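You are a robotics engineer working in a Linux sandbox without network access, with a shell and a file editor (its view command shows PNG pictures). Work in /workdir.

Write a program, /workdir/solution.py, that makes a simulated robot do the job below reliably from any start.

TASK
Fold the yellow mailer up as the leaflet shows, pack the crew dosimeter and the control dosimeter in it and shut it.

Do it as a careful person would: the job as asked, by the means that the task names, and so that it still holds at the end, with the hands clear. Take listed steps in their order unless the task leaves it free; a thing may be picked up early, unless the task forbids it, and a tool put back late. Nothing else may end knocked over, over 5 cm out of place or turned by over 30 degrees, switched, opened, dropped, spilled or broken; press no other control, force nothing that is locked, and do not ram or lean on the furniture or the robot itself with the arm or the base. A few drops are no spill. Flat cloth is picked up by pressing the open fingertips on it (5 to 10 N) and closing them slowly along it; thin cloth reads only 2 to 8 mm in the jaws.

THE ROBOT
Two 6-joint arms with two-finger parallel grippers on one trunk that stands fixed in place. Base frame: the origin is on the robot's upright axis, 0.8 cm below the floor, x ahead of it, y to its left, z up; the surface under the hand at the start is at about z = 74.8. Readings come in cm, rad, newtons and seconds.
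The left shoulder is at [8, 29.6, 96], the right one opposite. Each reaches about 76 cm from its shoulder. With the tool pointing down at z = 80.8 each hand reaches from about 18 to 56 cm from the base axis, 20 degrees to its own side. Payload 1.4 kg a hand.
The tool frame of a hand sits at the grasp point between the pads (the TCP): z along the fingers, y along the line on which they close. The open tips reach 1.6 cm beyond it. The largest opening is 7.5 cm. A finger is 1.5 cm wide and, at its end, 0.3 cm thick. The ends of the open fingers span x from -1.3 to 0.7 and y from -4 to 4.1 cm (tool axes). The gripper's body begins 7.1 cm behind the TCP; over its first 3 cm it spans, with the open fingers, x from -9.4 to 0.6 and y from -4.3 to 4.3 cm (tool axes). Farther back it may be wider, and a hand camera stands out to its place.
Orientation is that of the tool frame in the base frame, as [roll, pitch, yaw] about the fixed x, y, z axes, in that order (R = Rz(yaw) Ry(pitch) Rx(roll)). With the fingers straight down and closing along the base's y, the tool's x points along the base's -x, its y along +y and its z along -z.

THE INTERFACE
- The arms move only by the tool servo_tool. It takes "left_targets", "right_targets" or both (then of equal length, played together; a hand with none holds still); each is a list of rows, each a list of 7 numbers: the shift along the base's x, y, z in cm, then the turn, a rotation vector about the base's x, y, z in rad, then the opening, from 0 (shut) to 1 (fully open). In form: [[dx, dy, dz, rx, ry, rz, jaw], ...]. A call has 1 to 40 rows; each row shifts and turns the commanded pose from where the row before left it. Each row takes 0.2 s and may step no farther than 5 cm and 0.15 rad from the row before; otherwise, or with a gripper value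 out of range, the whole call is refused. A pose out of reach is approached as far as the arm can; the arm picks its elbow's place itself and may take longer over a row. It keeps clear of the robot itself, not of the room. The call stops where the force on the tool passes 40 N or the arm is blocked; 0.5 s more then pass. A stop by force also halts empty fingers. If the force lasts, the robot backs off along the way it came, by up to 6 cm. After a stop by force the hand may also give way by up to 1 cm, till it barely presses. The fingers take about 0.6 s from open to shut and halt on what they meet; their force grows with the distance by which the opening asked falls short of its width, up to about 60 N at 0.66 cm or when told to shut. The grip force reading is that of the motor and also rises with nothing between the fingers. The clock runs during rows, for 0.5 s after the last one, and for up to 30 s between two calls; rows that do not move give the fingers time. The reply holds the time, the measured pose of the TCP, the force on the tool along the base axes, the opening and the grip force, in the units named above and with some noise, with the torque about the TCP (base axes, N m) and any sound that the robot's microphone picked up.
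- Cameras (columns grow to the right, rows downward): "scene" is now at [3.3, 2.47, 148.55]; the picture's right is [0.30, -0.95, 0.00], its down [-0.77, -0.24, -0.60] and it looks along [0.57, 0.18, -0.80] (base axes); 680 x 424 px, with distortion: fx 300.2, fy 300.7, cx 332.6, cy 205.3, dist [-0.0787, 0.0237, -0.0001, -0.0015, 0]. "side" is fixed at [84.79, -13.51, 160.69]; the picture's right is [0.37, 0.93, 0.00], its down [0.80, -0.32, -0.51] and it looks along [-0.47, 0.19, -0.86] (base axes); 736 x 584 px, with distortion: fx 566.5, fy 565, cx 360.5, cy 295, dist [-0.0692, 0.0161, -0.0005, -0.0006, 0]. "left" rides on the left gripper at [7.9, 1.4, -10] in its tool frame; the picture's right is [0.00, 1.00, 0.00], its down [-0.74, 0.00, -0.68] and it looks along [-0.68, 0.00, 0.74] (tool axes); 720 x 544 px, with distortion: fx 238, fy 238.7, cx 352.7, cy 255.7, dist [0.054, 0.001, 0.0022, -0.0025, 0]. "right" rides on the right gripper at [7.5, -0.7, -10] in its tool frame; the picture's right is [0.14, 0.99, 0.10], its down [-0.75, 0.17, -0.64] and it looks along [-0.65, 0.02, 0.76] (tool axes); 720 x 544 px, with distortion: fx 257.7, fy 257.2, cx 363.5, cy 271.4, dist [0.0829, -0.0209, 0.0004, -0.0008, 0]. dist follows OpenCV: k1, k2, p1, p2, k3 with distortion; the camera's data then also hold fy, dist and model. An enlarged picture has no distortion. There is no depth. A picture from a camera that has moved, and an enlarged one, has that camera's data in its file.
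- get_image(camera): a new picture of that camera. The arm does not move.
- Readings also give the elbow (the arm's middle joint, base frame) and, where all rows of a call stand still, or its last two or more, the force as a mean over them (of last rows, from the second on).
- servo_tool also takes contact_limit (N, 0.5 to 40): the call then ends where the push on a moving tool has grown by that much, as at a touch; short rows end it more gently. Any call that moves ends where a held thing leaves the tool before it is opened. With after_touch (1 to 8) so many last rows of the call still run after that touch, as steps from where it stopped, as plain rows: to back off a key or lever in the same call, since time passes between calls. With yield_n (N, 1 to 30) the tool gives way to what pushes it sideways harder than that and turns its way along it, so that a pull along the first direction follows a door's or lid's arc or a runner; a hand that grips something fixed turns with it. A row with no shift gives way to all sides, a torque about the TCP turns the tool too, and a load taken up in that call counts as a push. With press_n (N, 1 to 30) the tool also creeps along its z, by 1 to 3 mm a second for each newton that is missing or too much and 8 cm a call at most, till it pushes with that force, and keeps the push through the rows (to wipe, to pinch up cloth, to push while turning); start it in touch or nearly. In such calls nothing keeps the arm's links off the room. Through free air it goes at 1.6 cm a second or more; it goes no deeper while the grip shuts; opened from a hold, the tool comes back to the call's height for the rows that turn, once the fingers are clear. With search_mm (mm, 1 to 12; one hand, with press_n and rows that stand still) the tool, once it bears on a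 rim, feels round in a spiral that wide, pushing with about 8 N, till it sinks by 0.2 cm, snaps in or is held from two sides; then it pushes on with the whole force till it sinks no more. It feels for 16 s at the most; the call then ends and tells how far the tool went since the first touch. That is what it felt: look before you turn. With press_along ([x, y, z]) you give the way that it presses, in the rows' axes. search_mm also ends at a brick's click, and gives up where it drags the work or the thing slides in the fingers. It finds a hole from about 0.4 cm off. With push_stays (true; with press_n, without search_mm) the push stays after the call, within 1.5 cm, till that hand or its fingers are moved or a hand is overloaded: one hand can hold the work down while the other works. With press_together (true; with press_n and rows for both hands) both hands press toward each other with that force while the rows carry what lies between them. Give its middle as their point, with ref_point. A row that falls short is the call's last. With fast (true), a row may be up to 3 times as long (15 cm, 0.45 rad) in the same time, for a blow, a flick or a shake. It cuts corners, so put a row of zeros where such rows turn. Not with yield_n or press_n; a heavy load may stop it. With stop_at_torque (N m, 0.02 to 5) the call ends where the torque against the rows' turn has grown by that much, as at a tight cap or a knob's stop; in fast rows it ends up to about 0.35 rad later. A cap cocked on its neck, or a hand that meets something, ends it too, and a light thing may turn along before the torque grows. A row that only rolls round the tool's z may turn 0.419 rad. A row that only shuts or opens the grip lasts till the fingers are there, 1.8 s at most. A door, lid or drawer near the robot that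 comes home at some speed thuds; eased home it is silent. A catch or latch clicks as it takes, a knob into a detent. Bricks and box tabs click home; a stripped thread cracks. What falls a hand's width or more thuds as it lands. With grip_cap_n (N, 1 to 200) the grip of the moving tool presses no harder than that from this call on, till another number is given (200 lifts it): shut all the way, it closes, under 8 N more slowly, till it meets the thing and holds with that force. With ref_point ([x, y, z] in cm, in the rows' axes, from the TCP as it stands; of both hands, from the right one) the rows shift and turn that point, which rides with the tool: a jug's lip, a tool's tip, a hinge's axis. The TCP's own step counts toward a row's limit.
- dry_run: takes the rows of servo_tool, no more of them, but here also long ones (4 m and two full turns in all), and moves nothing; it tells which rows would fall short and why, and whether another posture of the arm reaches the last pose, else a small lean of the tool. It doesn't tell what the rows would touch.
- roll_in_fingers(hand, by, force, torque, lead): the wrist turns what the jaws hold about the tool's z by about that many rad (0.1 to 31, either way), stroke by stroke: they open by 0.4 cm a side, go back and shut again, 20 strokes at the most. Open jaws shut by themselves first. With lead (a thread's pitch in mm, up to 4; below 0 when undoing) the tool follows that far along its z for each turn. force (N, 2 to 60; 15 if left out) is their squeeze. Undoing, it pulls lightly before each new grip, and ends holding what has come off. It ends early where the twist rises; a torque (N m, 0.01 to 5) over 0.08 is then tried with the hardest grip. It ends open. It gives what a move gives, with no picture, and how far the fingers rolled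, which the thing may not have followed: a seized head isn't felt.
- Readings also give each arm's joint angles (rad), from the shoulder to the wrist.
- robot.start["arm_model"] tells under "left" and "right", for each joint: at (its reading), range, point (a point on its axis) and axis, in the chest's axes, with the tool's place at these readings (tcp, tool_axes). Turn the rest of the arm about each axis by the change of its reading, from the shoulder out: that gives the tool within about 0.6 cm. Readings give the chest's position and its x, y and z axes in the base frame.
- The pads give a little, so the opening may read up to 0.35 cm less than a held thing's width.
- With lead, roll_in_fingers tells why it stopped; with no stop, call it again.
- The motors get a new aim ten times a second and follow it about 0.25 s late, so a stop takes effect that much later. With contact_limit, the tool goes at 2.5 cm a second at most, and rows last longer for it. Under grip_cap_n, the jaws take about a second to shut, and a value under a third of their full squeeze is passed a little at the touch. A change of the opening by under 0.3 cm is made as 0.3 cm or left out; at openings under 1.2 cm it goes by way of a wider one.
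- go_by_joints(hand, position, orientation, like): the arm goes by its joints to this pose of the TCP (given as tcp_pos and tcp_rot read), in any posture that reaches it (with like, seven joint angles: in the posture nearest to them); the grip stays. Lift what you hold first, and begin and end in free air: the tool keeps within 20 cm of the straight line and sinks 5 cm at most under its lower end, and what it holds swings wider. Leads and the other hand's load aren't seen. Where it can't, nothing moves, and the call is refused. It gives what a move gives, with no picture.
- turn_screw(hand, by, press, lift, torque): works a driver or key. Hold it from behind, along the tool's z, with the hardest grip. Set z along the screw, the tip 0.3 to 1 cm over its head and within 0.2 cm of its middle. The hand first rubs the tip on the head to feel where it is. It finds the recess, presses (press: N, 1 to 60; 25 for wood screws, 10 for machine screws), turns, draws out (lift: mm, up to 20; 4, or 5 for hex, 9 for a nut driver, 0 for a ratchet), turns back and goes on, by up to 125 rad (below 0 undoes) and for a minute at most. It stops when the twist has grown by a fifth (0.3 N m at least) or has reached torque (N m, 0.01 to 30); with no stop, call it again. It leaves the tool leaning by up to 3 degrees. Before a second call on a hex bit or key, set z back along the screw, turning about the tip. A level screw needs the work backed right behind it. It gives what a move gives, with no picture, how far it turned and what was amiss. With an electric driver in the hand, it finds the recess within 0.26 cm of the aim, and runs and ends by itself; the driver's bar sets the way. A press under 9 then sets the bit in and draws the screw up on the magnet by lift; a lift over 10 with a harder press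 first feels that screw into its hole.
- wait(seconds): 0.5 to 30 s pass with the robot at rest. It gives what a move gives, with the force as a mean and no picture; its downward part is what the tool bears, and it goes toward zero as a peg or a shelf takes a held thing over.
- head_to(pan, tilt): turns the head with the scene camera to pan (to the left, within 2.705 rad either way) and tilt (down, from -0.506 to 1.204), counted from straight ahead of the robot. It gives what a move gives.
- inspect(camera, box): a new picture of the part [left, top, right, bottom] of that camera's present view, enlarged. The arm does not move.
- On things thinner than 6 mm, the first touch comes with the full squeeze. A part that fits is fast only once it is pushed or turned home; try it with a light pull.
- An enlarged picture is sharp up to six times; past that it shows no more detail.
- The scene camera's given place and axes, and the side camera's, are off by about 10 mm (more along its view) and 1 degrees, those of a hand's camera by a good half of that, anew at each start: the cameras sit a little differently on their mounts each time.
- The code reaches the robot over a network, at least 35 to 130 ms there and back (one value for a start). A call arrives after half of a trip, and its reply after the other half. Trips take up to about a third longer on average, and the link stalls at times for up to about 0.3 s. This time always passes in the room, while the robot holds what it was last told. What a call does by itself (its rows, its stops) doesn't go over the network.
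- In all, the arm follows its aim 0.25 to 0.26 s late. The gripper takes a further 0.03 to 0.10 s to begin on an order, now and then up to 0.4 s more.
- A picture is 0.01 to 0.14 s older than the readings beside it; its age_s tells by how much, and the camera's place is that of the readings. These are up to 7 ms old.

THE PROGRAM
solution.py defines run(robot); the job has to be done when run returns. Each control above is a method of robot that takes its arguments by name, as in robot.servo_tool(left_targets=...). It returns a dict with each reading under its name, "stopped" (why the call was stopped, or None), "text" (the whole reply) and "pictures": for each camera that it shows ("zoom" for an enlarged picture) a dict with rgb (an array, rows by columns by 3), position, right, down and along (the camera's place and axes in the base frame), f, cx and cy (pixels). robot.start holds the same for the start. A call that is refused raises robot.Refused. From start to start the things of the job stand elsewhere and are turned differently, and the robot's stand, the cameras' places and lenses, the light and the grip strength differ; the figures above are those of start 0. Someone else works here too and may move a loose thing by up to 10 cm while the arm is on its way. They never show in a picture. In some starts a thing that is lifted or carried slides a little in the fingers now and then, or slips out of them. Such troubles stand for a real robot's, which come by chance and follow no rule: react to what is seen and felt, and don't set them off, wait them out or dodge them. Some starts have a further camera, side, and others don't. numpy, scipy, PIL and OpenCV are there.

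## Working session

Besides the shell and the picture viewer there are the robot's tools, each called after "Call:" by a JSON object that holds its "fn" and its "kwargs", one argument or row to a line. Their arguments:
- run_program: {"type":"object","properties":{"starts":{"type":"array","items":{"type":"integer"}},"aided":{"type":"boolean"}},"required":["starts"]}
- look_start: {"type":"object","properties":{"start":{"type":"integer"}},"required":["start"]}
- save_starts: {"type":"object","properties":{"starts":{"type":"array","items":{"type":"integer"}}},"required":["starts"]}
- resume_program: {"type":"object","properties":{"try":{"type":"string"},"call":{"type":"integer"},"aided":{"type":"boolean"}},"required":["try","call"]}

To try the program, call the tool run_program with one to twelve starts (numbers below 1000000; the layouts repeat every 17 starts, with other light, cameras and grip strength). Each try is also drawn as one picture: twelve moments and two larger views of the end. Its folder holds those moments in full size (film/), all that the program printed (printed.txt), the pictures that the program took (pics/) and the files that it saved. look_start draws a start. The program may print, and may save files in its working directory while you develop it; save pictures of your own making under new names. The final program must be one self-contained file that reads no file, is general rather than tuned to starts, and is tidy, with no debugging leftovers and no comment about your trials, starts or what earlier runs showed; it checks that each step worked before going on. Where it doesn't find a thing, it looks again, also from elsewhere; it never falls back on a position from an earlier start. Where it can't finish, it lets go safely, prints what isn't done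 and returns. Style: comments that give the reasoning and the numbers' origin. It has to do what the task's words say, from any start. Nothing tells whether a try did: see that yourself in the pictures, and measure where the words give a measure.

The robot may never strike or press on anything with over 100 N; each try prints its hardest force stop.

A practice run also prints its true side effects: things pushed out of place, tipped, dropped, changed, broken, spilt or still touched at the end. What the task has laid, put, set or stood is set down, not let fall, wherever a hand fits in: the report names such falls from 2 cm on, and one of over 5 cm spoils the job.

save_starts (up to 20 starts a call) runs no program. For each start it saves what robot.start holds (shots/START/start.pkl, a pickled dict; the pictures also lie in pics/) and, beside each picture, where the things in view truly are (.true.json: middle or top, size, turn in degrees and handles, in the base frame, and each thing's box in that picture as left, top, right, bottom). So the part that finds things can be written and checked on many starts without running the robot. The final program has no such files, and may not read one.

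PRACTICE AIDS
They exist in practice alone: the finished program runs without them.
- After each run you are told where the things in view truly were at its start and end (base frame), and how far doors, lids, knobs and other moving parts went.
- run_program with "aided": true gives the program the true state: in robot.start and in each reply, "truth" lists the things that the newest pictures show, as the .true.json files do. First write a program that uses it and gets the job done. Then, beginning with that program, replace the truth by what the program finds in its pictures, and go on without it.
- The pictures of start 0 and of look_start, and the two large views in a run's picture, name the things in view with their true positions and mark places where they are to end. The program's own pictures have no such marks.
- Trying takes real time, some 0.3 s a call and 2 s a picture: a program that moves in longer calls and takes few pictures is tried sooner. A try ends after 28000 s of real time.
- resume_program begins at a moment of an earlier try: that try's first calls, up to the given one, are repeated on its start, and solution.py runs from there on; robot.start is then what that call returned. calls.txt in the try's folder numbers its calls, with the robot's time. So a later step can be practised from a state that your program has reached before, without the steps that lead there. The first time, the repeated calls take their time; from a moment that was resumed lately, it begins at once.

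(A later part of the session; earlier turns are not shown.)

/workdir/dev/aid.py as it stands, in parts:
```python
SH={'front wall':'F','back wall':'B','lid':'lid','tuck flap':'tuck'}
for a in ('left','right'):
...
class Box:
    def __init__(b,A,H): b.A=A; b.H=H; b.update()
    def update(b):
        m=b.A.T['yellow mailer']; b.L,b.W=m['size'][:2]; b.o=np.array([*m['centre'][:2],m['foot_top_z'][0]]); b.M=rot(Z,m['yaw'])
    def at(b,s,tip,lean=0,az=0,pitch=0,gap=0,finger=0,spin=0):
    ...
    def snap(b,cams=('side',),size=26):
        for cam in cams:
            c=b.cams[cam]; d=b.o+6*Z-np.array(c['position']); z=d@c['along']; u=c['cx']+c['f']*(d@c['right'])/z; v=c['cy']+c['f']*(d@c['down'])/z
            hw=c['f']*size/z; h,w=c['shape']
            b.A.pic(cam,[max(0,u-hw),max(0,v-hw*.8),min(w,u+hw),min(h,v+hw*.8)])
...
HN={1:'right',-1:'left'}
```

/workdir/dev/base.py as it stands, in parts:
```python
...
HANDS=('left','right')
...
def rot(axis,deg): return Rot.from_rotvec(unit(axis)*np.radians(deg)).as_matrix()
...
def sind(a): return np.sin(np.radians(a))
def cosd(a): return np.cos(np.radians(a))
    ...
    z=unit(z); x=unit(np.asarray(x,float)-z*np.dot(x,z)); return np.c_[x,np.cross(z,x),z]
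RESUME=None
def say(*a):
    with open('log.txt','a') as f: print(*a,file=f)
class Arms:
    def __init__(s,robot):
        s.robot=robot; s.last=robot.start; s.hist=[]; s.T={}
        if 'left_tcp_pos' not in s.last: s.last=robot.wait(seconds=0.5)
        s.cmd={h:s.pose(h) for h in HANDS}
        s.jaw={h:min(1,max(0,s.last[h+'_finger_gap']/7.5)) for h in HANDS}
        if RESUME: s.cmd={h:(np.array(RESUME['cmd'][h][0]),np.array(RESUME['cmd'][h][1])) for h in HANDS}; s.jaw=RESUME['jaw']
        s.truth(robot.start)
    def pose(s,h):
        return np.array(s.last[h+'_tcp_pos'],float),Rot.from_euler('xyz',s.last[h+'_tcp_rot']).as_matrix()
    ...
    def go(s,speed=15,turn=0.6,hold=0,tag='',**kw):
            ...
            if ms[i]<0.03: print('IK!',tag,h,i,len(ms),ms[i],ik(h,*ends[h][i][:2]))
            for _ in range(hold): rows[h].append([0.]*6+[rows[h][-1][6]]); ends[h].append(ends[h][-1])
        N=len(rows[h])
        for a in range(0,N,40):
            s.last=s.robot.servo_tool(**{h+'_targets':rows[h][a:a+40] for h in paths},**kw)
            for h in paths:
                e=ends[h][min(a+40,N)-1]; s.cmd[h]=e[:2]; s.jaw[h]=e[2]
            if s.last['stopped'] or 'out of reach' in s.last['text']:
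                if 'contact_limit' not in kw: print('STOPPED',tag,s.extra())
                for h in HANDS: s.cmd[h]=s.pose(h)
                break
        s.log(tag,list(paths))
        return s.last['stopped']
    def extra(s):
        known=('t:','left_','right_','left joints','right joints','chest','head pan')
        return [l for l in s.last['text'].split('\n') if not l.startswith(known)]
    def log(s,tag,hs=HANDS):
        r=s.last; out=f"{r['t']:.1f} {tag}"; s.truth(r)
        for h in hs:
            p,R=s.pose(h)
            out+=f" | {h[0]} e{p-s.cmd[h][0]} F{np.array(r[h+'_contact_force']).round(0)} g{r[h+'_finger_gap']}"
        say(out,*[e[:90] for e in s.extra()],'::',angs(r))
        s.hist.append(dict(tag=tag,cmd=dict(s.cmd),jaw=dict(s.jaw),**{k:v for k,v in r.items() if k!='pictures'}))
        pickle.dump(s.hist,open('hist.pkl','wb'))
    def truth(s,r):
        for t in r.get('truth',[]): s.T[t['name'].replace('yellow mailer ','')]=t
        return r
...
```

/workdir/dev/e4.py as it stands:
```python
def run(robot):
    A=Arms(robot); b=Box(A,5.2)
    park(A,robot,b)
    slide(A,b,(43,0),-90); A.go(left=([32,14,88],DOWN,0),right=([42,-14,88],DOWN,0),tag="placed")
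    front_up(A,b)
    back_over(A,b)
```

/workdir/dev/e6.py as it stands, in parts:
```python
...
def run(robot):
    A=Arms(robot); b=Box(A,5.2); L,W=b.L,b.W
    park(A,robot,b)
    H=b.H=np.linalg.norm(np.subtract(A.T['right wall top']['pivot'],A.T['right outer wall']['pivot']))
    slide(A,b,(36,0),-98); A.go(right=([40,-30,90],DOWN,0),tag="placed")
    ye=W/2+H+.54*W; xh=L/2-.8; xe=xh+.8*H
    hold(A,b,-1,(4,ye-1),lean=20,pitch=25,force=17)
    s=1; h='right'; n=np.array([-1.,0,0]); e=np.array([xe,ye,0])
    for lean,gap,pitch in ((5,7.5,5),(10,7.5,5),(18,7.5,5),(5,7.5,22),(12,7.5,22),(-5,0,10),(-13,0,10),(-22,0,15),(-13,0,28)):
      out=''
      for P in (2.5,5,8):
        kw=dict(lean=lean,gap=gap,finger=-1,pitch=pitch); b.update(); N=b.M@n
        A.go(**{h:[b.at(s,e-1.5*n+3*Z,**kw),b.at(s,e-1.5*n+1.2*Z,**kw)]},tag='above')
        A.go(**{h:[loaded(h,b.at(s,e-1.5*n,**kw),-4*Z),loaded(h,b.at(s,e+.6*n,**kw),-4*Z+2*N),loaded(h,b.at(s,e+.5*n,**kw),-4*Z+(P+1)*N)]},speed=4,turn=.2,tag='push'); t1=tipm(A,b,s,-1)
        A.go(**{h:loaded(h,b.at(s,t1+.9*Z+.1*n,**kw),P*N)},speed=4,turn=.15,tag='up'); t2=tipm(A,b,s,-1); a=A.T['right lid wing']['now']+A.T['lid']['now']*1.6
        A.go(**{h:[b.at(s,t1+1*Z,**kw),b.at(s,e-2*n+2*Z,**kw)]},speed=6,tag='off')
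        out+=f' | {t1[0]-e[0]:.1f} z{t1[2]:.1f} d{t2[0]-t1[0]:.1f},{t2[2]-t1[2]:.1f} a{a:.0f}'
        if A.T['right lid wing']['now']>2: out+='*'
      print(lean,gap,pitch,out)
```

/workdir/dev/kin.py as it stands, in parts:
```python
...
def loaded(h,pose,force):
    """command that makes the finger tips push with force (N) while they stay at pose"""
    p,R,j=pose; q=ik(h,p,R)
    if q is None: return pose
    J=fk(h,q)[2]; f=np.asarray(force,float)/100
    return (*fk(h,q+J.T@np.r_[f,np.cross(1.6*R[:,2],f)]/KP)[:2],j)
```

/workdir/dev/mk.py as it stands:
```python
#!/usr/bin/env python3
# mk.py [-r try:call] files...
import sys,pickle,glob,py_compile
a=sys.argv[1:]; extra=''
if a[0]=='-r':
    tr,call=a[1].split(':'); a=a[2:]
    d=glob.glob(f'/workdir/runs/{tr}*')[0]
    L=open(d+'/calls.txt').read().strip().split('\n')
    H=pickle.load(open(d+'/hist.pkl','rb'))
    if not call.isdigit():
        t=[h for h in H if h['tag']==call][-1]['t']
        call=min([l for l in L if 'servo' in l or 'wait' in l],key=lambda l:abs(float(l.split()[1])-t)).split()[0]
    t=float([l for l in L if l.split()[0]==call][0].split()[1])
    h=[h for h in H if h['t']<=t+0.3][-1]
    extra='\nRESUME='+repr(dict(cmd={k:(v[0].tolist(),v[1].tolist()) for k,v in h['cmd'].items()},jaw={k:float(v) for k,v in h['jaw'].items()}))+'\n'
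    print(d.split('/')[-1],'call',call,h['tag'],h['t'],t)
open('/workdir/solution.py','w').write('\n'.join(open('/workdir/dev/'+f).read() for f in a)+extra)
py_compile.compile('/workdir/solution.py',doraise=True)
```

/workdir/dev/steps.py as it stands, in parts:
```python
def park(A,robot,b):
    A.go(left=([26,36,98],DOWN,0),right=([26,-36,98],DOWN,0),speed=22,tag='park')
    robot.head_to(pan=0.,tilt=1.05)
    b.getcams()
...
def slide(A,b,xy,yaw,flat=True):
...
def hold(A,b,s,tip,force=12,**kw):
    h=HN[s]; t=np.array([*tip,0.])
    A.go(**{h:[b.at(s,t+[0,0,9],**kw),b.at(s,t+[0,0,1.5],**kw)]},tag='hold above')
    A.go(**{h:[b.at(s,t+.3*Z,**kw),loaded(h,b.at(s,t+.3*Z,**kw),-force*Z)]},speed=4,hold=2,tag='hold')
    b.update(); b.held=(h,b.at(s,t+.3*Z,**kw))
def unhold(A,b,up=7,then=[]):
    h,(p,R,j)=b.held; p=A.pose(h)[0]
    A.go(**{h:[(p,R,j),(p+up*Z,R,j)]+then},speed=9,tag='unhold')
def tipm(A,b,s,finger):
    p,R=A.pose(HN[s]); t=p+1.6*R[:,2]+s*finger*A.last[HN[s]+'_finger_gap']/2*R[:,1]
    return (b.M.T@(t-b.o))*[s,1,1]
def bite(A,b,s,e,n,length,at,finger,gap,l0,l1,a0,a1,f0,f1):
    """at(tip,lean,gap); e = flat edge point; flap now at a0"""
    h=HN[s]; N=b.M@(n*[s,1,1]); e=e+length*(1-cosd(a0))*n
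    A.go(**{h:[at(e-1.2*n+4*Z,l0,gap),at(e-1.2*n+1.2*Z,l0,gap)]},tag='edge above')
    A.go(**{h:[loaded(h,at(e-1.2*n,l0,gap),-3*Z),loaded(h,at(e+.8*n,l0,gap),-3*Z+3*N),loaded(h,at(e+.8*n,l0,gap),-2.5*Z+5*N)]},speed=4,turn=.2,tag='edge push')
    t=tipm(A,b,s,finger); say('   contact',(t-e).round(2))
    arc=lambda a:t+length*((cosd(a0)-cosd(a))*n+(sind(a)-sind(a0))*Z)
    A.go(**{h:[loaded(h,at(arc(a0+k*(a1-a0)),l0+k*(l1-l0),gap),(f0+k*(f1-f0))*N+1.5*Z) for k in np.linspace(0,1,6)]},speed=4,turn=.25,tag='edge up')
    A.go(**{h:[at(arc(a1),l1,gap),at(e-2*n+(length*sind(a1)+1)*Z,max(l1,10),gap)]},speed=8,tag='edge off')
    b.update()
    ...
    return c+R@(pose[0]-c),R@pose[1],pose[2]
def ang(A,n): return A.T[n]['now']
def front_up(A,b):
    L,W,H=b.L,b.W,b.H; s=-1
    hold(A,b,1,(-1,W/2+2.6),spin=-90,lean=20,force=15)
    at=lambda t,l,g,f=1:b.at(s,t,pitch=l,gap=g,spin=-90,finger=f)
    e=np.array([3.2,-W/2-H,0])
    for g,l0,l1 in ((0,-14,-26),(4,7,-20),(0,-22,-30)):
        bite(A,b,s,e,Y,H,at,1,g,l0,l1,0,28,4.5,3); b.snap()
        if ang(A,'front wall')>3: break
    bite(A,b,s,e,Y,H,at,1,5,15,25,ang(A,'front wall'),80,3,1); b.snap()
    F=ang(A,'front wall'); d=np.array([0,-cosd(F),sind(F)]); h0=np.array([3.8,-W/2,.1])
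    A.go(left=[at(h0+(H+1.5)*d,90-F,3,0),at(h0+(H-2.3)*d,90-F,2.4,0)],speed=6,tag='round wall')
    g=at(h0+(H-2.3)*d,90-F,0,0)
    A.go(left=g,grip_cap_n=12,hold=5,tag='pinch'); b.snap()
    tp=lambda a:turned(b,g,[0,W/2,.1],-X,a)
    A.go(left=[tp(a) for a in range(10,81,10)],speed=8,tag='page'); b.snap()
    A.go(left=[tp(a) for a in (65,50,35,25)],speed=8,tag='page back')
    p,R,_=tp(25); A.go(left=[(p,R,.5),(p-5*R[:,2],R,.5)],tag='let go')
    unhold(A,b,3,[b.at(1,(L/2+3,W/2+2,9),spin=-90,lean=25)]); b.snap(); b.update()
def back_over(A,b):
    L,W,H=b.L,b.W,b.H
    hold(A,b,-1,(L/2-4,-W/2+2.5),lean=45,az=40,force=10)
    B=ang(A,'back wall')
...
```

View /tmp/a.png

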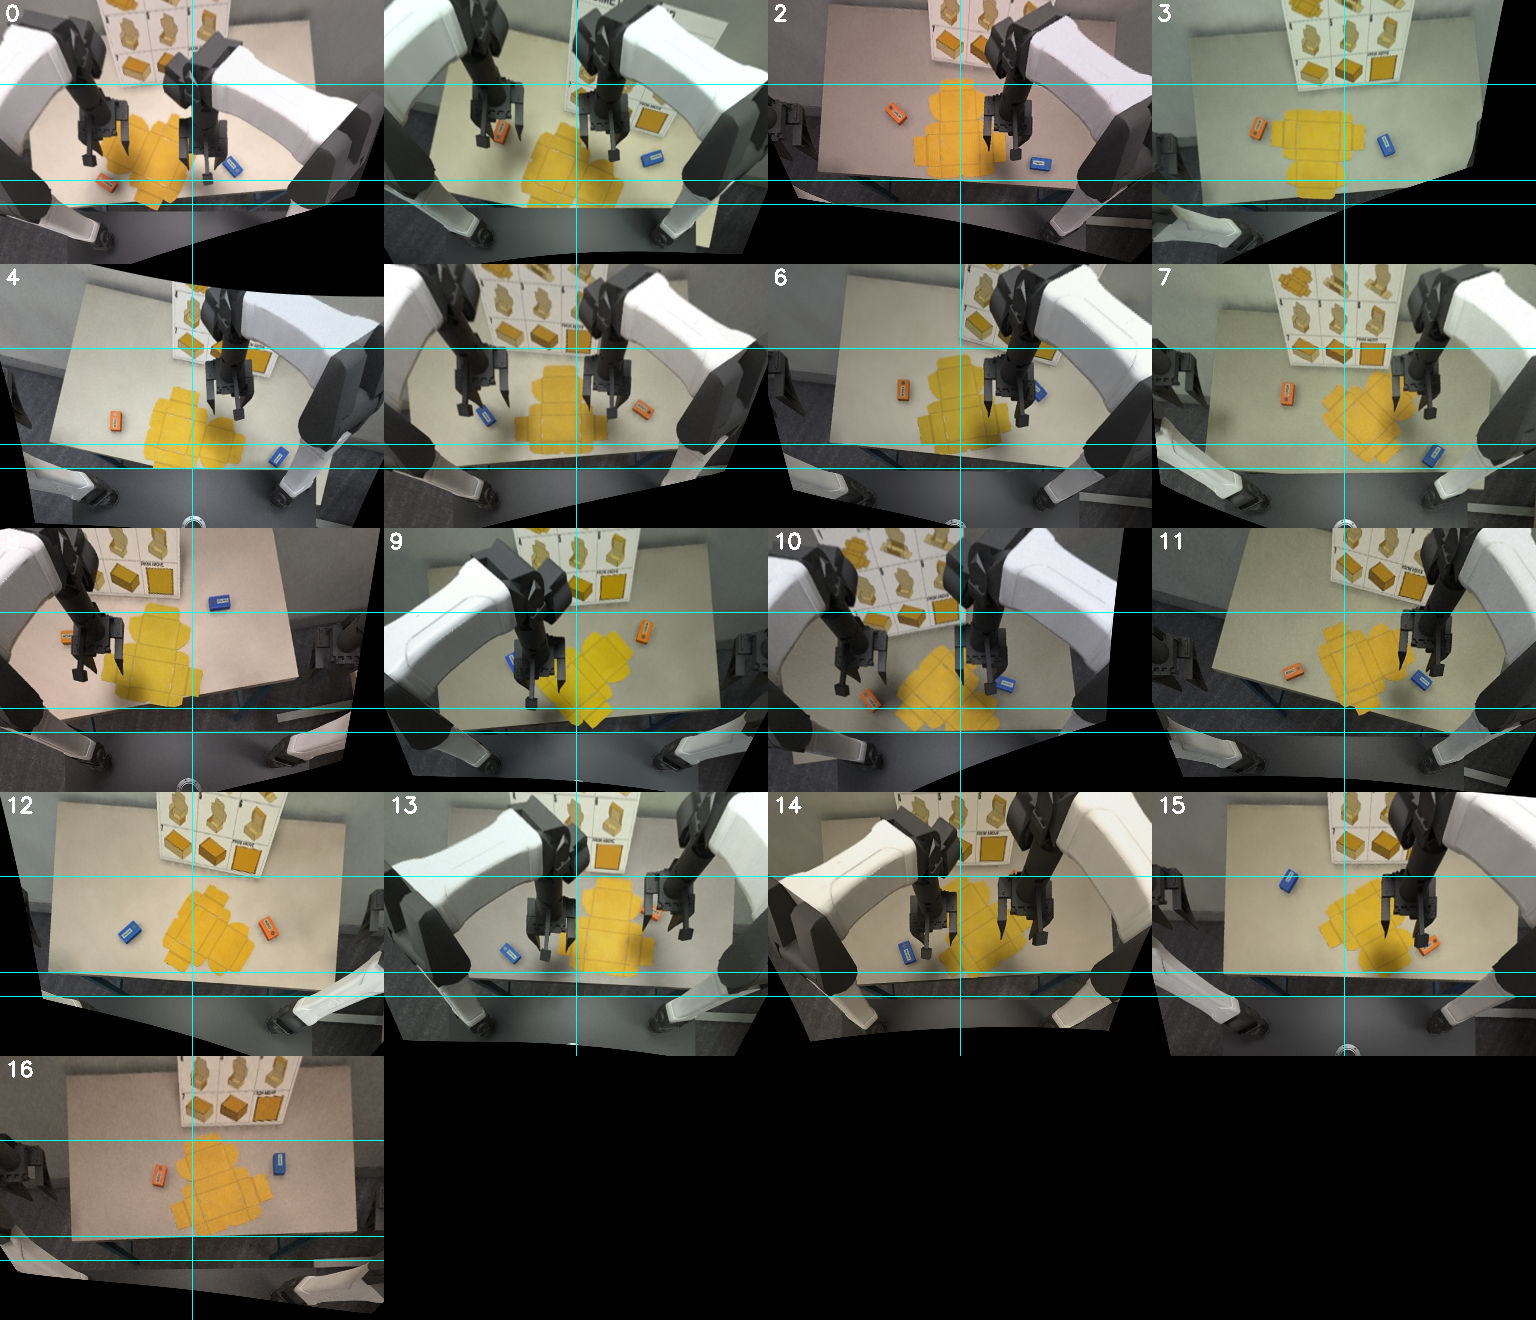

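View /tmp/b.png

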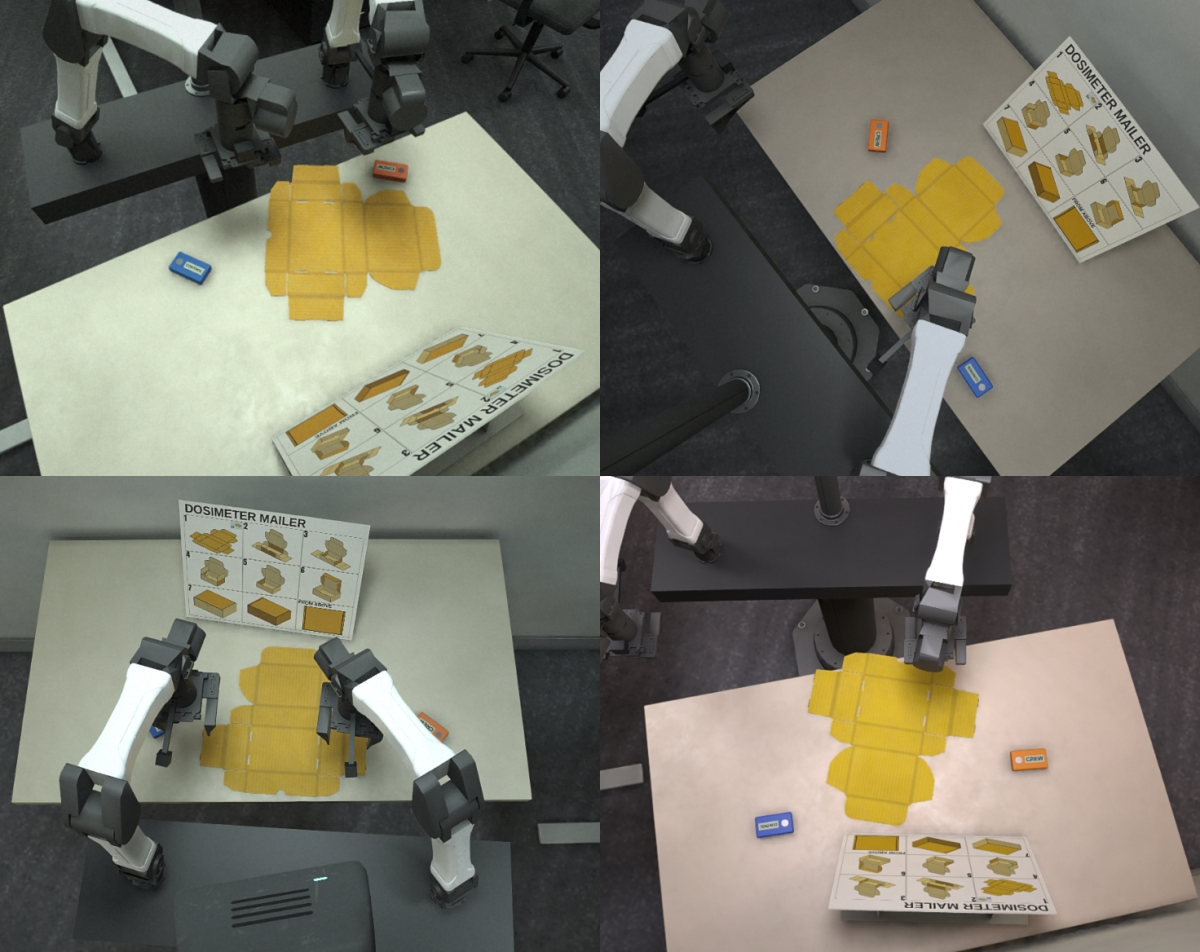

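```bash
cd /workdir
cd dev && python3 - <<'E'
s=open('base.py').read()
s=s.replace("""                if 'contact_limit' not in kw: print('STOPPED',tag,s.extra())
                for h in HANDS: s.cmd[h]=s.pose(h)
                break
""","""                for h in (paths if 'out of reach' in s.last['text'] else HANDS): s.cmd[h]=s.pose(h)
                if 'contact_limit' not in kw:
                    s.log(tag,list(paths)); raise Halt(f'{tag} {s.extra()}')
                break
""").replace("RESUME=None","RESUME=None\nclass Halt(Exception): pass")
s+='''
def run(robot):
    try: main(robot)
    except Halt as e: print('HALT',e)
'''
open('base.py','w').write(s)
s=open('aid.py').read()
s=s.replace("def __init__(b,A,H): b.A=A; b.H=H; b.update()","def __init__(b,A): b.A=A; b.turn=0; b.update()")
s=s.replace("b.M=rot(Z,m['yaw'])","b.M=rot(Z,m['yaw']+b.turn); b.yaw=m['yaw']; b.H=HS[min(HS,key=lambda k:abs(k[0]-b.L)+abs(k[1]-b.W))]")
import glob,json,numpy as np
HS={}
for k in range(17):
    T={}
    for f in glob.glob(f'/workdir/shots/{k}/pics/*.true.json'):
        d=json.load(open(f)); d=d if isinstance(d,list) else d.get('things',d)
        for t in d: T[t['name'].replace('yellow mailer ','')]=t
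    m=T['yellow mailer']; hs=[]
    for a,c in (('left wall top','left outer wall'),('right wall top','right outer wall'),('lid','back wall')):
        if a in T and c in T: hs.append(np.linalg.norm(np.subtract(T[a]['pivot'],T[c]['pivot'])))
    HS[tuple(m['size'][:2])]=round(float(np.mean(hs)),2)
    print(k,m['size'][:2],HS[tuple(m['size'][:2])],[(n[:4],t['centre'][:2],t['yaw']) for n,t in T.items() if 'dosim' in n and 'goal' not in n],[n for n in T if 'leaf' in n])
open('aid.py','w').write(s+f'\nHS={HS}\n')
E
```

```text
0 [18.8, 11.8] 4.92 [('crew', [29.8, 34.0], -125.0), ('cont', [36.5, -17.2], 42.0)] []
1 [15.8, 11.9] 5.5 [('crew', [48.6, 28.5], -20.0), ('cont', [38.6, -32.6], -73.0)] []
2 [16.4, 12.9] 5.16 [('crew', [55.3, 28.2], -135.0), ('cont', [35.5, -31.3], 84.0)] []
3 [18.2, 11.4] 4.9 [('crew', [52.1, 33.3], -22.0), ('cont', [45.7, -19.1], 24.0)] []
4 [15.6, 12.7] 5.68 [('crew', [39.2, 33.5], 178.0), ('cont', [24.7, -35.6], 143.0)] []
5 [16.9, 11.0] 5.2 [('crew', [42.8, -28.7], 54.0), ('cont', [41.0, 36.2], -145.0)] []
6 [16.6, 12.8] 5.03 [('crew', [51.8, 21.9], 178.0), ('cont', [52.6, -33.0], 44.0)] []
7 [18.0, 12.2] 4.88 [('crew', [52.9, 24.5], -6.0), ('cont', [25.9, -36.6], -35.0)] []
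8 [17.1, 12.2] 5.74 [('crew', [57.0, 46.3], 93.0), ('cont', [71.0, -13.6], -82.0)] []
9 [16.4, 12.7] 5.14 [('crew', [61.1, -29.0], -17.0), ('cont', [48.5, 25.6], 27.0)] []
10 [17.1, 12.6] 5.59 [('crew', [31.6, 36.0], -143.0), ('cont', [37.7, -18.5], -109.0)] []
11 [18.3, 11.5] 5.13 [('crew', [46.0, 21.0], 113.0), ('cont', [42.7, -33.2], -131.0)] []
12 [17.4, 10.6] nan [('crew', [46.4, -32.5], 29.0), ('cont', [44.5, 24.6], 131.0)] []
13 [17.3, 12.5] 5.35 [('crew', [53.0, -32.5], -120.0), ('cont', [36.0, 25.2], -134.0)] []
14 [17.7, 11.9] 5.63 [('crew', [67.1, -20.5], -28.0), ('cont', [37.9, 23.4], -160.0)] []
15 [17.0, 11.2] 5.21 [('crew', [38.6, -32.8], 124.0), ('cont', [65.8, 23.3], -32.0)] []
16 [18.4, 11.8] nan [('crew', [57.0, 13.3], 167.0), ('cont', [61.3, -36.4], 0.0)] []
numpy/_core/fromnumeric.py:3860: RuntimeWarning: Mean of empty slice.
  return _methods._mean(a, axis=axis, dtype=dtype,
numpy/_core/_methods.py:144: RuntimeWarning: invalid value encountered in scalar divide
  ret = ret.dtype.type(ret / rcount)
```

```bash
cd /workdir/dev && tail -3 aid.py | cut -c1-600; tail -8 base.py; python3 - <<'E'
import json,numpy as np,glob
for k in (12,16):
    T={}
    for f in glob.glob(f'/workdir/shots/{k}/pics/*.true.json'):
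        d=json.load(open(f)); d=d if isinstance(d,list) else d.get('things',d)
        for t in d: T[t['name'].replace('yellow mailer ','')]=t
    m=T['yellow mailer']; a=np.radians(m['yaw']); M=np.array([[np.cos(a),np.sin(a)],[-np.sin(a),np.cos(a)]])
    print(k,m['size'],{n:(M@(np.array(t['pivot'][:2])-m['centre'][:2])).round(2).tolist() for n,t in T.items() if 'pivot' in t})
E
```

```text
HN={1:'right',-1:'left'}

HS={(18.8, 11.8): 4.92, (15.8, 11.9): 5.5, (16.4, 12.9): 5.16, (18.2, 11.4): 4.9, (15.6, 12.7): 5.68, (16.9, 11.0): 5.2, (16.6, 12.8): 5.03, (18.0, 12.2): 4.88, (17.1, 12.2): 5.74, (16.4, 12.7): 5.14, (17.1, 12.6): 5.59, (18.3, 11.5): 5.13, (17.4, 10.6): nan, (17.3, 12.5): 5.35, (17.7, 11.9): 5.63, (17.0, 11.2): 5.21, (18.4, 11.8): nan}
    def pic(s,cam,box=None):
        r=s.robot.get_image(camera=cam) if box is None else s.robot.inspect(camera=cam,box=[int(b) for b in box])
        s.truth(r)
        return r

def run(robot):
    try: main(robot)
    except Halt as e: print('HALT',e)
12 [17.4, 10.6, 0.2] {'tuck flap': [-0.01, 20.41], 'left lid wing': [-7.86, 15.22]}
16 [18.4, 11.8, 0.2] {'right front ear': [8.92, -8.79]}
```

```bash
cd /workdir/dev && sed -i 's/(17.4, 10.6): nan/(17.4, 10.6): 4.71/; s/(18.4, 11.8): nan/(18.4, 11.8): 5.78/' aid.py && python3 - <<'E'
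s=open('steps.py').read()
s=s[:s.index('def bite(')]+'''
def ang(A,n): return A.T[n]['now']
def turned(b,pose,pivot,axis,deg):
    R=b.M@rot(axis,deg)@b.M.T; c=b.o+b.M@pivot
    return c+R@(pose[0]-c),R@pose[1],pose[2]
def bite(A,b,s,u0,v,length,l0,l1,a1,gap=0,f0=5,f1=3,speed=10):
    """hinge at u0, flat flap"""
    h=HN[s]; N=-s*b.M[:,0]; e=np.array([u0+length,v,0]); n=-X
    at=lambda t,l:b.at(s,t,lean=l,gap=gap,finger=-1)
    A.go(**{h:[at(e-1.2*n+4*Z,l0),at(e-1.2*n+1.2*Z,l0)]},tag='edge above')
    A.go(**{h:[loaded(h,at(e-1.2*n,l0),-3*Z),loaded(h,at(e+.8*n,l0),-3*Z+3*N),loaded(h,at(e+.8*n,l0),-2.5*Z+5*N)]},speed=4,turn=.2,tag='edge push')
    t=tipm(A,b,s,-1); say('   contact',(t-e).round(2))
    arc=lambda a:t+length*((1-cosd(a))*n+sind(a)*Z)
    A.go(**{h:[loaded(h,at(arc(k*a1),l0+k*(l1-l0)),(f0+k*(f1-f0))*N+1.5*Z) for k in np.linspace(0,1,4)]},speed=speed,turn=.7,tag='edge up')
    A.go(**{h:[at(arc(a1),l1),at(e-2*n+(length*sind(a1)+1)*Z,max(l1,10))]},speed=8,tag='edge off')
    b.update()
def place1(A,b):
    sl=1 if abs(b.yaw)>90 else -1
    xc=np.clip((b.o+6*b.M[:,1])[0],35,41)
    slide(A,b,(xc,4*sl),180 if sl>0 else 0)
    b.turn=90*sl; b.update(); return sl
'''
open('steps.py','w').write(s)
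E
cat > e8.py <<'E'
def main(robot):
    A=Arms(robot); b=Box(A)
    park(A,robot,b)
    sl=place1(A,b); L,W,H=b.L,b.W,b.H
    A.go(left=b.at(-1,(18,0,9),lean=10),right=b.at(1,(18,0,9),lean=10),tag='placed')
    for s,u0,v,ln,name,uh in ((-sl,W/2,3,H,'front wall',W/2+2),(sl,1.5*W+H-.2,0,.89*H,'tuck flap',0)):
        hold(A,b,-s,(uh,v),lean=25,force=12)
        for l0,l1,a1 in ((0,-15,35),(-12,-25,35),(10,0,35)):
            bite(A,b,s,u0,v,ln,l0,l1,a1); r=ang(A,name); print(name,l0,r)
            if r>2: break
        bite(A,b,s,u0,v,ln,22,30,80,f0=3,f1=1,speed=6); print(name,'second',ang(A,name)); b.snap()
        unhold(A,b,7,[b.at(-s,(18,0,9),lean=10)])
E
./mk.py base.py kin.py aid.py steps.py e8.py
```

```text
(no output)
```

Call:
{"fn": "run_program", "kwargs": {
  "starts": [1,4,12,0],
  "aided": true
}}

```text
start 1: the program ran to its end; ended at 93 s after 51 calls; force stops 0; side effects: none; picture: runs/028_start1/film.png
truly, at the start (base frame, cm): yellow mailer middle [34.0, 6.8, 74.6], turned 158.0 degrees; crew dosimeter middle [48.6, 28.5, 75.5], turned -20.0 degrees; yellow mailer inside top [33.8, 6.4, 74.7], turned 158.0 degrees; control dosimeter middle [38.6, -32.6, 75.5], turned -73.0 degrees; yellow mailer lid middle [27.6, -9.3, 74.6], turned to -0.0 degrees (shut 90.0, open 0.0); yellow mailer front wall middle [37.1, 14.8, 74.6], turned to 0.0 degrees (shut 90.0, open 0.0); yellow mailer left lid wing middle [36.0, -12.9, 74.6], turned to 0.0 degrees (shut 90.0, open 0.0); yellow mailer back wall middle [30.7, -1.3, 74.6], turned to -0.0 degrees (shut 90.0, open 0.0); yellow mailer right front ear middle [27.6, 18.5, 74.6], turned to -0.0 degrees (shut 90.0, open 0.0); yellow mailer left back ear middle [40.3, -5.0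, 74.6], turned to 0.0 degrees (shut 90.0, open 0.0); yellow mailer tuck flap middle [24.5, -17.0, 74.6], turned to -0.0 degrees (shut 90.0, open 0.0); yellow mailer right lid wing middle [19.0, -6.2, 74.6], turned to 0.0 degrees (shut 90.0, open 0.0); yellow mailer right outer wall middle [24.0, 10.7, 74.6], turned to -0.0 degrees (shut 90.0, open 0.0); yellow mailer left front ear middle [46.6, 10.9, 74.6], turned to -0.0 degrees (shut 90.0, open 0.0); yellow mailer right wall top middle [21.3, 11.8, 74.6], turned to -0.0 degrees (shut 90.0, open 0.0); yellow mailer right back ear middle [21.3, 2.6, 74.6], turned to 0.0 degrees (shut 90.0, open 0.0)
truly, at the end (base frame, cm): yellow mailer middle [34.8, 4.3, 74.6], turned 177.0 degrees; crew dosimeter middle [48.6, 28.5, 75.5], turned -20.0 degrees; yellow mailer inside top [34.8, 3.9, 74.7], turned 177.0 degrees; control dosimeter middle [38.6, -32.6, 75.5], turned -73.0 degrees; yellow mailer tuck flap middle [33.4, -21.2, 74.7], turned to 0.8 degrees (shut 90.0, open 0.0); yellow mailer front wall middle [35.3, 13.0, 74.7], turned to 0.5 degrees (shut 90.0, open 0.0); yellow mailer lid middle [33.9, -12.9, 74.7], turned to -0.0 degrees (shut 90.0, open 0.0); yellow mailer left front ear middle [45.5, 12.3, 74.7], turned to -0.0 degrees (shut 90.0, open 0.0); yellow mailer right front ear middle [25.0, 13.4, 74.7], turned to -0.0 degrees (shut 90.0, open 0.0); yellow mailer left lid wing middle [43.0, -13.7, 74.7], turned to 0.4 degrees (shut 90.0, open 0.0); yellow mailer right lid wing middle [24.7, -12.7, 74.7], turned to 0.4 degrees (shut 90.0, open 0.0); yellow mailer back wall middle [34.3, -4.4, 74.7], turned to 0.0 degrees (shut 90.0, open 0.0); yellow mailer left outer wall middle [45.4, 3.7, 74.7],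 turned to 0.0 degrees (shut 90.0, open 0.0); yellow mailer right outer wall middle [24.2, 4.9, 74.7], turned to 0.0 degrees (shut 90.0, open 0.0); yellow mailer left wall top middle [48.4, 3.6, 74.7], turned to 0.0 degrees (shut 90.0, open 0.0); yellow mailer right wall top middle [21.2, 5.1, 74.7], turned to 0.0 degrees (shut 90.0, open 0.0)
truly, parts that move: yellow mailer lid turns from 90 (shut) to 0 (open) degrees: -0 at the start, -0.1 to 6.7 on the way, -0 at the end; yellow mailer front wall turns from 90 (shut) to 0 (open) degrees: 0 at the start, 0 to 5.7 on the way, 0.5 at the end; yellow mailer left lid wing turns from 90 (shut) to 0 (open) degrees: 0 at the start, 0 to 0.4 on the way, 0.4 at the end; yellow mailer back wall turns from 90 (shut) to 0 (open) degrees: -0 at the start, -0 to 11.3 on the way, 0 at the end; yellow mailer right front ear turns from 90 (shut) to 0 (open) degrees: -0 at the start, -0 to -0 on the way, -0 at the end; yellow mailer left back ear turns from 90 (shut) to 0 (open) degrees: 0 at the start, 0 to 0 on the way, 0 at the end; yellow mailer tuck flap turns from 90 (shut) to 0 (open) degrees: -0 at the start, -0 to 3.3 on the way, 0.8 at the end; yellow mailer right lid wing turns from 90 (shut) to 0 (open) degrees: 0 at the start, 0 to 0.4 on the way, 0.4 at the end
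front wall 0 0.1
front wall -12 0.1
front wall 10 0.7
front wall second 0.5
tuck flap 0 0.9
tuck flap -12 0.9
tuck flap 10 1.0
tuck flap second 0.8

start 4: the program ran to its end; ended at 85 s after 48 calls; force stops 0; side effects: none; picture: runs/028_start4/film.png
truly, at the start (base frame, cm): yellow mailer middle [34.5, 8.2, 73.1], turned 167.0 degrees; crew dosimeter middle [39.2, 33.5, 74.0], turned 178.0 degrees; yellow mailer inside top [34.4, 7.7, 73.2], turned 167.0 degrees; control dosimeter middle [24.7, -35.6, 74.0], turned 143.0 degrees; yellow mailer lid middle [30.3, -9.6, 73.1], turned to 0.0 degrees (shut 90.0, open 0.0); yellow mailer left lid wing middle [39.1, -12.0, 73.1], turned to 0.0 degrees (shut 90.0, open 0.0); yellow mailer back wall middle [32.4, -0.8, 73.1], turned to -0.0 degrees (shut 90.0, open 0.0); yellow mailer tuck flap middle [28.3, -18.1, 73.1], turned to -0.0 degrees (shut 90.0, open 0.0); yellow mailer right lid wing middle [21.3, -7.8, 73.1], turned to 0.0 degrees (shut 90.0, open 0.0); yellow mailer left back ear middle [42.5, -3.0, 73.1], turned to 0.0 degrees (shut 90.0, open 0.0); yellow mailer right back ear middle [22.3, 1.8, 73.1], turned to 0.0 degrees (shut 90.0, open 0.0); yellow mailer left outer wall middle [44.8, 5.7, 73.1], turned to 0.0 degrees (shut 90.0, open 0.0); yellow mailer left wall top middle [47.8, 5.0, 73.1], turned to 0.0 degrees (shut 90.0, open 0.0); yellow mailer right outer wall middle [24.1, 10.6, 73.1], turned to -0.0 degrees (shut 90.0, open 0.0); yellow mailer left inner wall middle [50.8, 4.3, 73.1], turned to 0.0 degrees (shut 90.0, open 0.0); yellow mailer right wall top middle [21.1, 11.3, 73.1], turned to -0.0 degrees (shut 90.0, open 0.0)
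truly, at the end (base frame, cm): yellow mailer middle [34.8, 4.4, 73.1], turned 178.0 degrees; crew dosimeter middle [39.2, 33.5, 74.0], turned 178.0 degrees; yellow mailer inside top [34.8, 4.0, 73.2], turned 178.0 degrees; control dosimeter middle [24.7, -35.6, 74.0], turned 143.0 degrees; yellow mailer tuck flap middle [33.7, -22.6, 73.2], turned to 0.5 degrees (shut 90.0, open 0.0); yellow mailer front wall middle [35.2, 13.6, 73.2], turned to 0.1 degrees (shut 90.0, open 0.0); yellow mailer lid middle [34.0, -13.8, 73.2], turned to -0.0 degrees (shut 90.0, open 0.0); yellow mailer right front ear middle [24.8, 13.9, 73.2], turned to 0.0 degrees (shut 90.0, open 0.0); yellow mailer left front ear middle [45.5, 13.0, 73.2], turned to 0.0 degrees (shut 90.0, open 0.0); yellow mailer left lid wing middle [43.1, -14.5, 73.2], turned to 0.0 degrees (shut 90.0, open 0.0); yellow mailer right lid wing middle [24.9, -13.7, 73.2], turned to 0.0 degrees (shut 90.0, open 0.0); yellow mailer right outer wall middle [24.1, 4.9, 73.2], turned to 0.1 degrees (shut 90.0, open 0.0); yellow mailer left outer wall middle [45.4, 4.0, 73.2], turned to 0.0 degrees (shut 90.0, open 0.0); yellow mailer back wall middle [34.4, -4.8, 73.2], turned to 0.0 degrees (shut 90.0, open 0.0); yellow mailer right wall top middle [21.1, 5.0, 73.2], turned to 0.0 degrees (shut 90.0, open 0.0); yellow mailer left wall top middle [48.5, 3.9, 73.2], turned to -0.0 degrees (shut 90.0, open 0.0)
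truly, parts that move: yellow mailer lid turns from 90 (shut) to 0 (open) degrees: 0 at the start, -0.2 to 6.4 on the way, -0 at the end; yellow mailer left lid wing turns from 90 (shut) to 0 (open) degrees: 0 at the start, 0 to 0.1 on the way, 0 at the end; yellow mailer back wall turns from 90 (shut) to 0 (open) degrees: -0 at the start, -0 to 10.2 on the way, 0 at the end; yellow mailer tuck flap turns from 90 (shut) to 0 (open) degrees: -0 at the start, -0 to 2.9 on the way, 0.5 at the end; yellow mailer right lid wing turns from 90 (shut) to 0 (open) degrees: 0 at the start, 0 to 0 on the way, 0 at the end; yellow mailer left back ear turns from 90 (shut) to 0 (open) degrees: 0 at the start, 0 to 0 on the way, 0 at the end; yellow mailer right back ear turns from 90 (shut) to 0 (open) degrees: 0 at the start, 0 to 0 on the way, 0 at the end; yellow mailer left outer wall turns from 90 (shut) to 0 (open) degrees: 0 at the start, 0 to 0.2 on the way, 0 at the end
front wall 0 0.1
front wall -12 0.2
front wall 10 0.2
front wall second -0.1
tuck flap 0 1.0
tuck flap -12 0.8
tuck flap 10 1.1
tuck flap second 0.5

start 12: the program ran to its end; ended at 90 s after 48 calls; force stops 0; side effects: none; picture: runs/028_start12/film.png
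truly, at the start (base frame, cm): yellow mailer middle [46.7, -2.7, 73.8], turned 149.0 degrees; crew dosimeter middle [46.4, -32.5, 74.5], turned 29.0 degrees; yellow mailer inside top [46.5, -3.0, 73.9], turned 149.0 degrees; control dosimeter middle [44.5, 24.6, 74.5], turned 131.0 degrees; yellow mailer tuck flap middle [35.1, -22.0, 73.8], turned to -0.0 degrees (shut 90.0, open 0.0); yellow mailer left lid wing middle [47.0, -20.9, 73.8], turned to 0.0 degrees (shut 90.0, open 0.0)
truly, at the end (base frame, cm): yellow mailer middle [41.1, 4.7, 73.8], turned 179.0 degrees; crew dosimeter middle [46.4, -32.5, 74.5], turned 29.0 degrees; yellow mailer inside top [41.0, 4.3, 73.9], turned 179.0 degrees; control dosimeter middle [44.5, 24.6, 74.5], turned 131.0 degrees; yellow mailer tuck flap middle [40.6, -17.8, 73.8], turned to 0.1 degrees (shut 90.0, open 0.0); yellow mailer lid middle [40.7, -10.6, 73.8], turned to -0.1 degrees (shut 90.0, open 0.0); yellow mailer front wall middle [41.2, 12.3, 73.8], turned to 0.9 degrees (shut 90.0, open 0.0); yellow mailer right lid wing middle [31.1, -10.5, 73.8], turned to 0.0 degrees (shut 90.0, open 0.0); yellow mailer left lid wing middle [50.3, -11.0, 73.8], turned to 0.0 degrees (shut 90.0, open 0.0); yellow mailer right front ear middle [30.4, 12.5, 73.8], turned to -0.0 degrees (shut 90.0, open 0.0); yellow mailer left front ear middle [52.0, 12.0, 73.8], turned to -0.0 degrees (shut 90.0, open 0.0); yellow mailer back wall middle [40.9, -3.0, 73.8], turned to 0.1 degrees (shut 90.0, open 0.0); yellow mailer right back ear middle [30.1, -2.6, 73.8], turned to 0.0 degrees (shut 90.0, open 0.0); yellow mailer right outer wall middle [30.0, 4.9, 73.8], turned to 0.0 degrees (shut 90.0, open 0.0); yellow mailer left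 outer wall middle [52.2, 4.4, 73.8], turned to 0.0 degrees (shut 90.0, open 0.0); yellow mailer left back ear middle [51.7, -3.1, 73.8], turned to 0.0 degrees (shut 90.0, open 0.0)
truly, parts that move: yellow mailer tuck flap turns from 90 (shut) to 0 (open) degrees: -0 at the start, -0 to 1.9 on the way, 0.1 at the end; yellow mailer left lid wing turns from 90 (shut) to 0 (open) degrees: 0 at the start, 0 to 0 on the way, 0 at the end; yellow mailer lid turns from 90 (shut) to 0 (open) degrees: -0 at the start, -0.2 to 5.7 on the way, -0.1 at the end; yellow mailer right lid wing turns from 90 (shut) to 0 (open) degrees: 0 at the start, 0 to 0 on the way, 0 at the end; yellow mailer right front ear turns from 90 (shut) to 0 (open) degrees: -0 at the start, -0.1 to -0 on the way, -0 at the end; yellow mailer right inner wall turns from 90 (shut) to 0 (open) degrees: 0 at the start, 0 to 0 on the way, -0 at the end; yellow mailer back wall turns from 90 (shut) to 0 (open) degrees: -0 at the start, -0.1 to 12.4 on the way, 0.1 at the end; yellow mailer right wall top turns from 90 (shut) to 0 (open) degrees: 0 at the start, 0 to 0 on the way, -0 at the end
front wall 0 0.4
front wall -12 0.5
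front wall 10 0.7
front wall second 0.9
tuck flap 0 1.2
tuck flap -12 1.2
tuck flap 10 1.3
tuck flap second 0.1

start 0: the program ran to its end; ended at 101 s after 54 calls; force stops 0; side effects: none; picture: runs/028_start0/film.png
truly, at the start (base frame, cm): yellow mailer middle [38.9, 10.6, 74.9], turned -24.0 degrees; crew dosimeter middle [29.8, 34.0, 75.7], turned -125.0 degrees; yellow mailer inside top [39.1, 11.0, 75.0], turned -24.0 degrees; control dosimeter middle [36.5, -17.2, 75.7], turned 42.0 degrees; yellow mailer left back ear middle [31.5, 22.9, 74.9], turned to 0.0 degrees (shut 90.0, open 0.0); yellow mailer left lid wing middle [36.2, 30.3, 74.9], turned to 0.0 degrees (shut 90.0, open 0.0); yellow mailer left outer wall middle [28.0, 15.5, 74.9], turned to -0.0 degrees (shut 90.0, open 0.0); yellow mailer front wall middle [35.5, 3.0, 74.9], turned to 0.0 degrees (shut 90.0, open 0.0); yellow mailer left wall top middle [25.5, 16.6, 74.9], turned to 0.0 degrees (shut 90.0, open 0.0); yellow mailer left inner wall middle [23.1, 17.7, 74.9], turned to 0.0 degrees (shut 90.0, open 0.0); yellow mailer left front ear middle [24.8, 7.9, 74.9], turned to -0.0 degrees (shut 90.0, open 0.0); yellow mailer back wall middle [42.3, 18.3, 74.9], turned to -0.0 degrees (shut 90.0, open 0.0); yellow mailer lid middle [45.7, 25.8, 74.9], turned to -0.0 degrees (shut 90.0, open 0.0); yellow mailer right front ear middle [46.3, -1.7, 74.9], turned to -0.0 degrees (shut 90.0, open 0.0); yellow mailer tuck flap middle [48.9, 33.1, 74.9], turned to -0.0 degrees (shut 90.0, open 0.0); yellow mailer right back ear middle [53.0, 13.3, 74.9], turned to 0.0 degrees (shut 90.0, open 0.0)
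truly, at the end (base frame, cm): yellow mailer middle [40.7, -4.0, 74.9], turned -4.0 degrees; crew dosimeter middle [29.8, 34.0, 75.7], turned -125.0 degrees; yellow mailer inside top [40.7, -3.6, 75.0], turned -4.0 degrees; control dosimeter middle [37.1, -18.2, 75.7], turned 29.0 degrees; yellow mailer tuck flap middle [42.3, 20.5, 74.9], turned to 0.4 degrees (shut 90.0, open 0.0); yellow mailer front wall middle [40.2, -12.3, 74.9], turned to 0.8 degrees (shut 90.0, open 0.0); yellow mailer lid middle [41.8, 12.6, 74.9], turned to -0.1 degrees (shut 90.0, open 0.0); yellow mailer right lid wing middle [52.2, 12.1, 74.9], turned to 0.2 degrees (shut 90.0, open 0.0); yellow mailer left lid wing middle [31.4, 13.5, 74.9], turned to 0.0 degrees (shut 90.0, open 0.0); yellow mailer right front ear middle [51.9, -13.0, 74.9], turned to 0.5 degrees (shut 90.0, open 0.0); yellow mailer left front ear middle [28.4, -11.4, 74.9], turned to 0.5 degrees (shut 90.0, open 0.0); yellow mailer back wall middle [41.3, 4.4, 74.9], turned to 0.0 degrees (shut 90.0, open 0.0); yellow mailer right outer wall middle [52.6, -4.8, 74.9], turned to 0.0 degrees (shut 90.0, open 0.0); yellow mailer left outer wall middle [28.8, -3.2, 74.9], turned to 0.0 degrees (shut 90.0, open 0.0); yellow mailer right back ear middle [53.0, 3.4, 74.9], turned to 0.0 degrees (shut 90.0, open 0.0); yellow mailer right wall top middle [55.3, -5.0, 74.9], turned to -0.0 degrees (shut 90.0, open 0.0)
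truly, parts that move: yellow mailer left back ear turns from 90 (shut) to 0 (open) degrees: 0 at the start, 0 to 0 on the way, 0 at the end; yellow mailer left lid wing turns from 90 (shut) to 0 (open) degrees: 0 at the start, 0 to 0 on the way, 0 at the end; yellow mailer left outer wall turns from 90 (shut) to 0 (open) degrees: -0 at the start, -0 to -0 on the way, 0 at the end; yellow mailer front wall turns from 90 (shut) to 0 (open) degrees: 0 at the start, 0 to 3.9 on the way, 0.8 at the end; yellow mailer left wall top turns from 90 (shut) to 0 (open) degrees: 0 at the start, 0 to 0 on the way, -0 at the end; yellow mailer left inner wall turns from 90 (shut) to 0 (open) degrees: 0 at the start, 0 to 0 on the way, 0 at the end; yellow mailer left front ear turns from 90 (shut) to 0 (open) degrees: -0 at the start, -0.1 to 0.5 on the way, 0.5 at the end; yellow mailer back wall turns from 90 (shut) to 0 (open) degrees: -0 at the start, -0 to 10.9 on the way, 0 at the end
front wall 0 0.6
front wall -12 0.6
front wall 10 0.9
front wall second 0.8
tuck flap 0 1.3
tuck flap -12 1.2
tuck flap 10 1.2
tuck flap second 0.4
```

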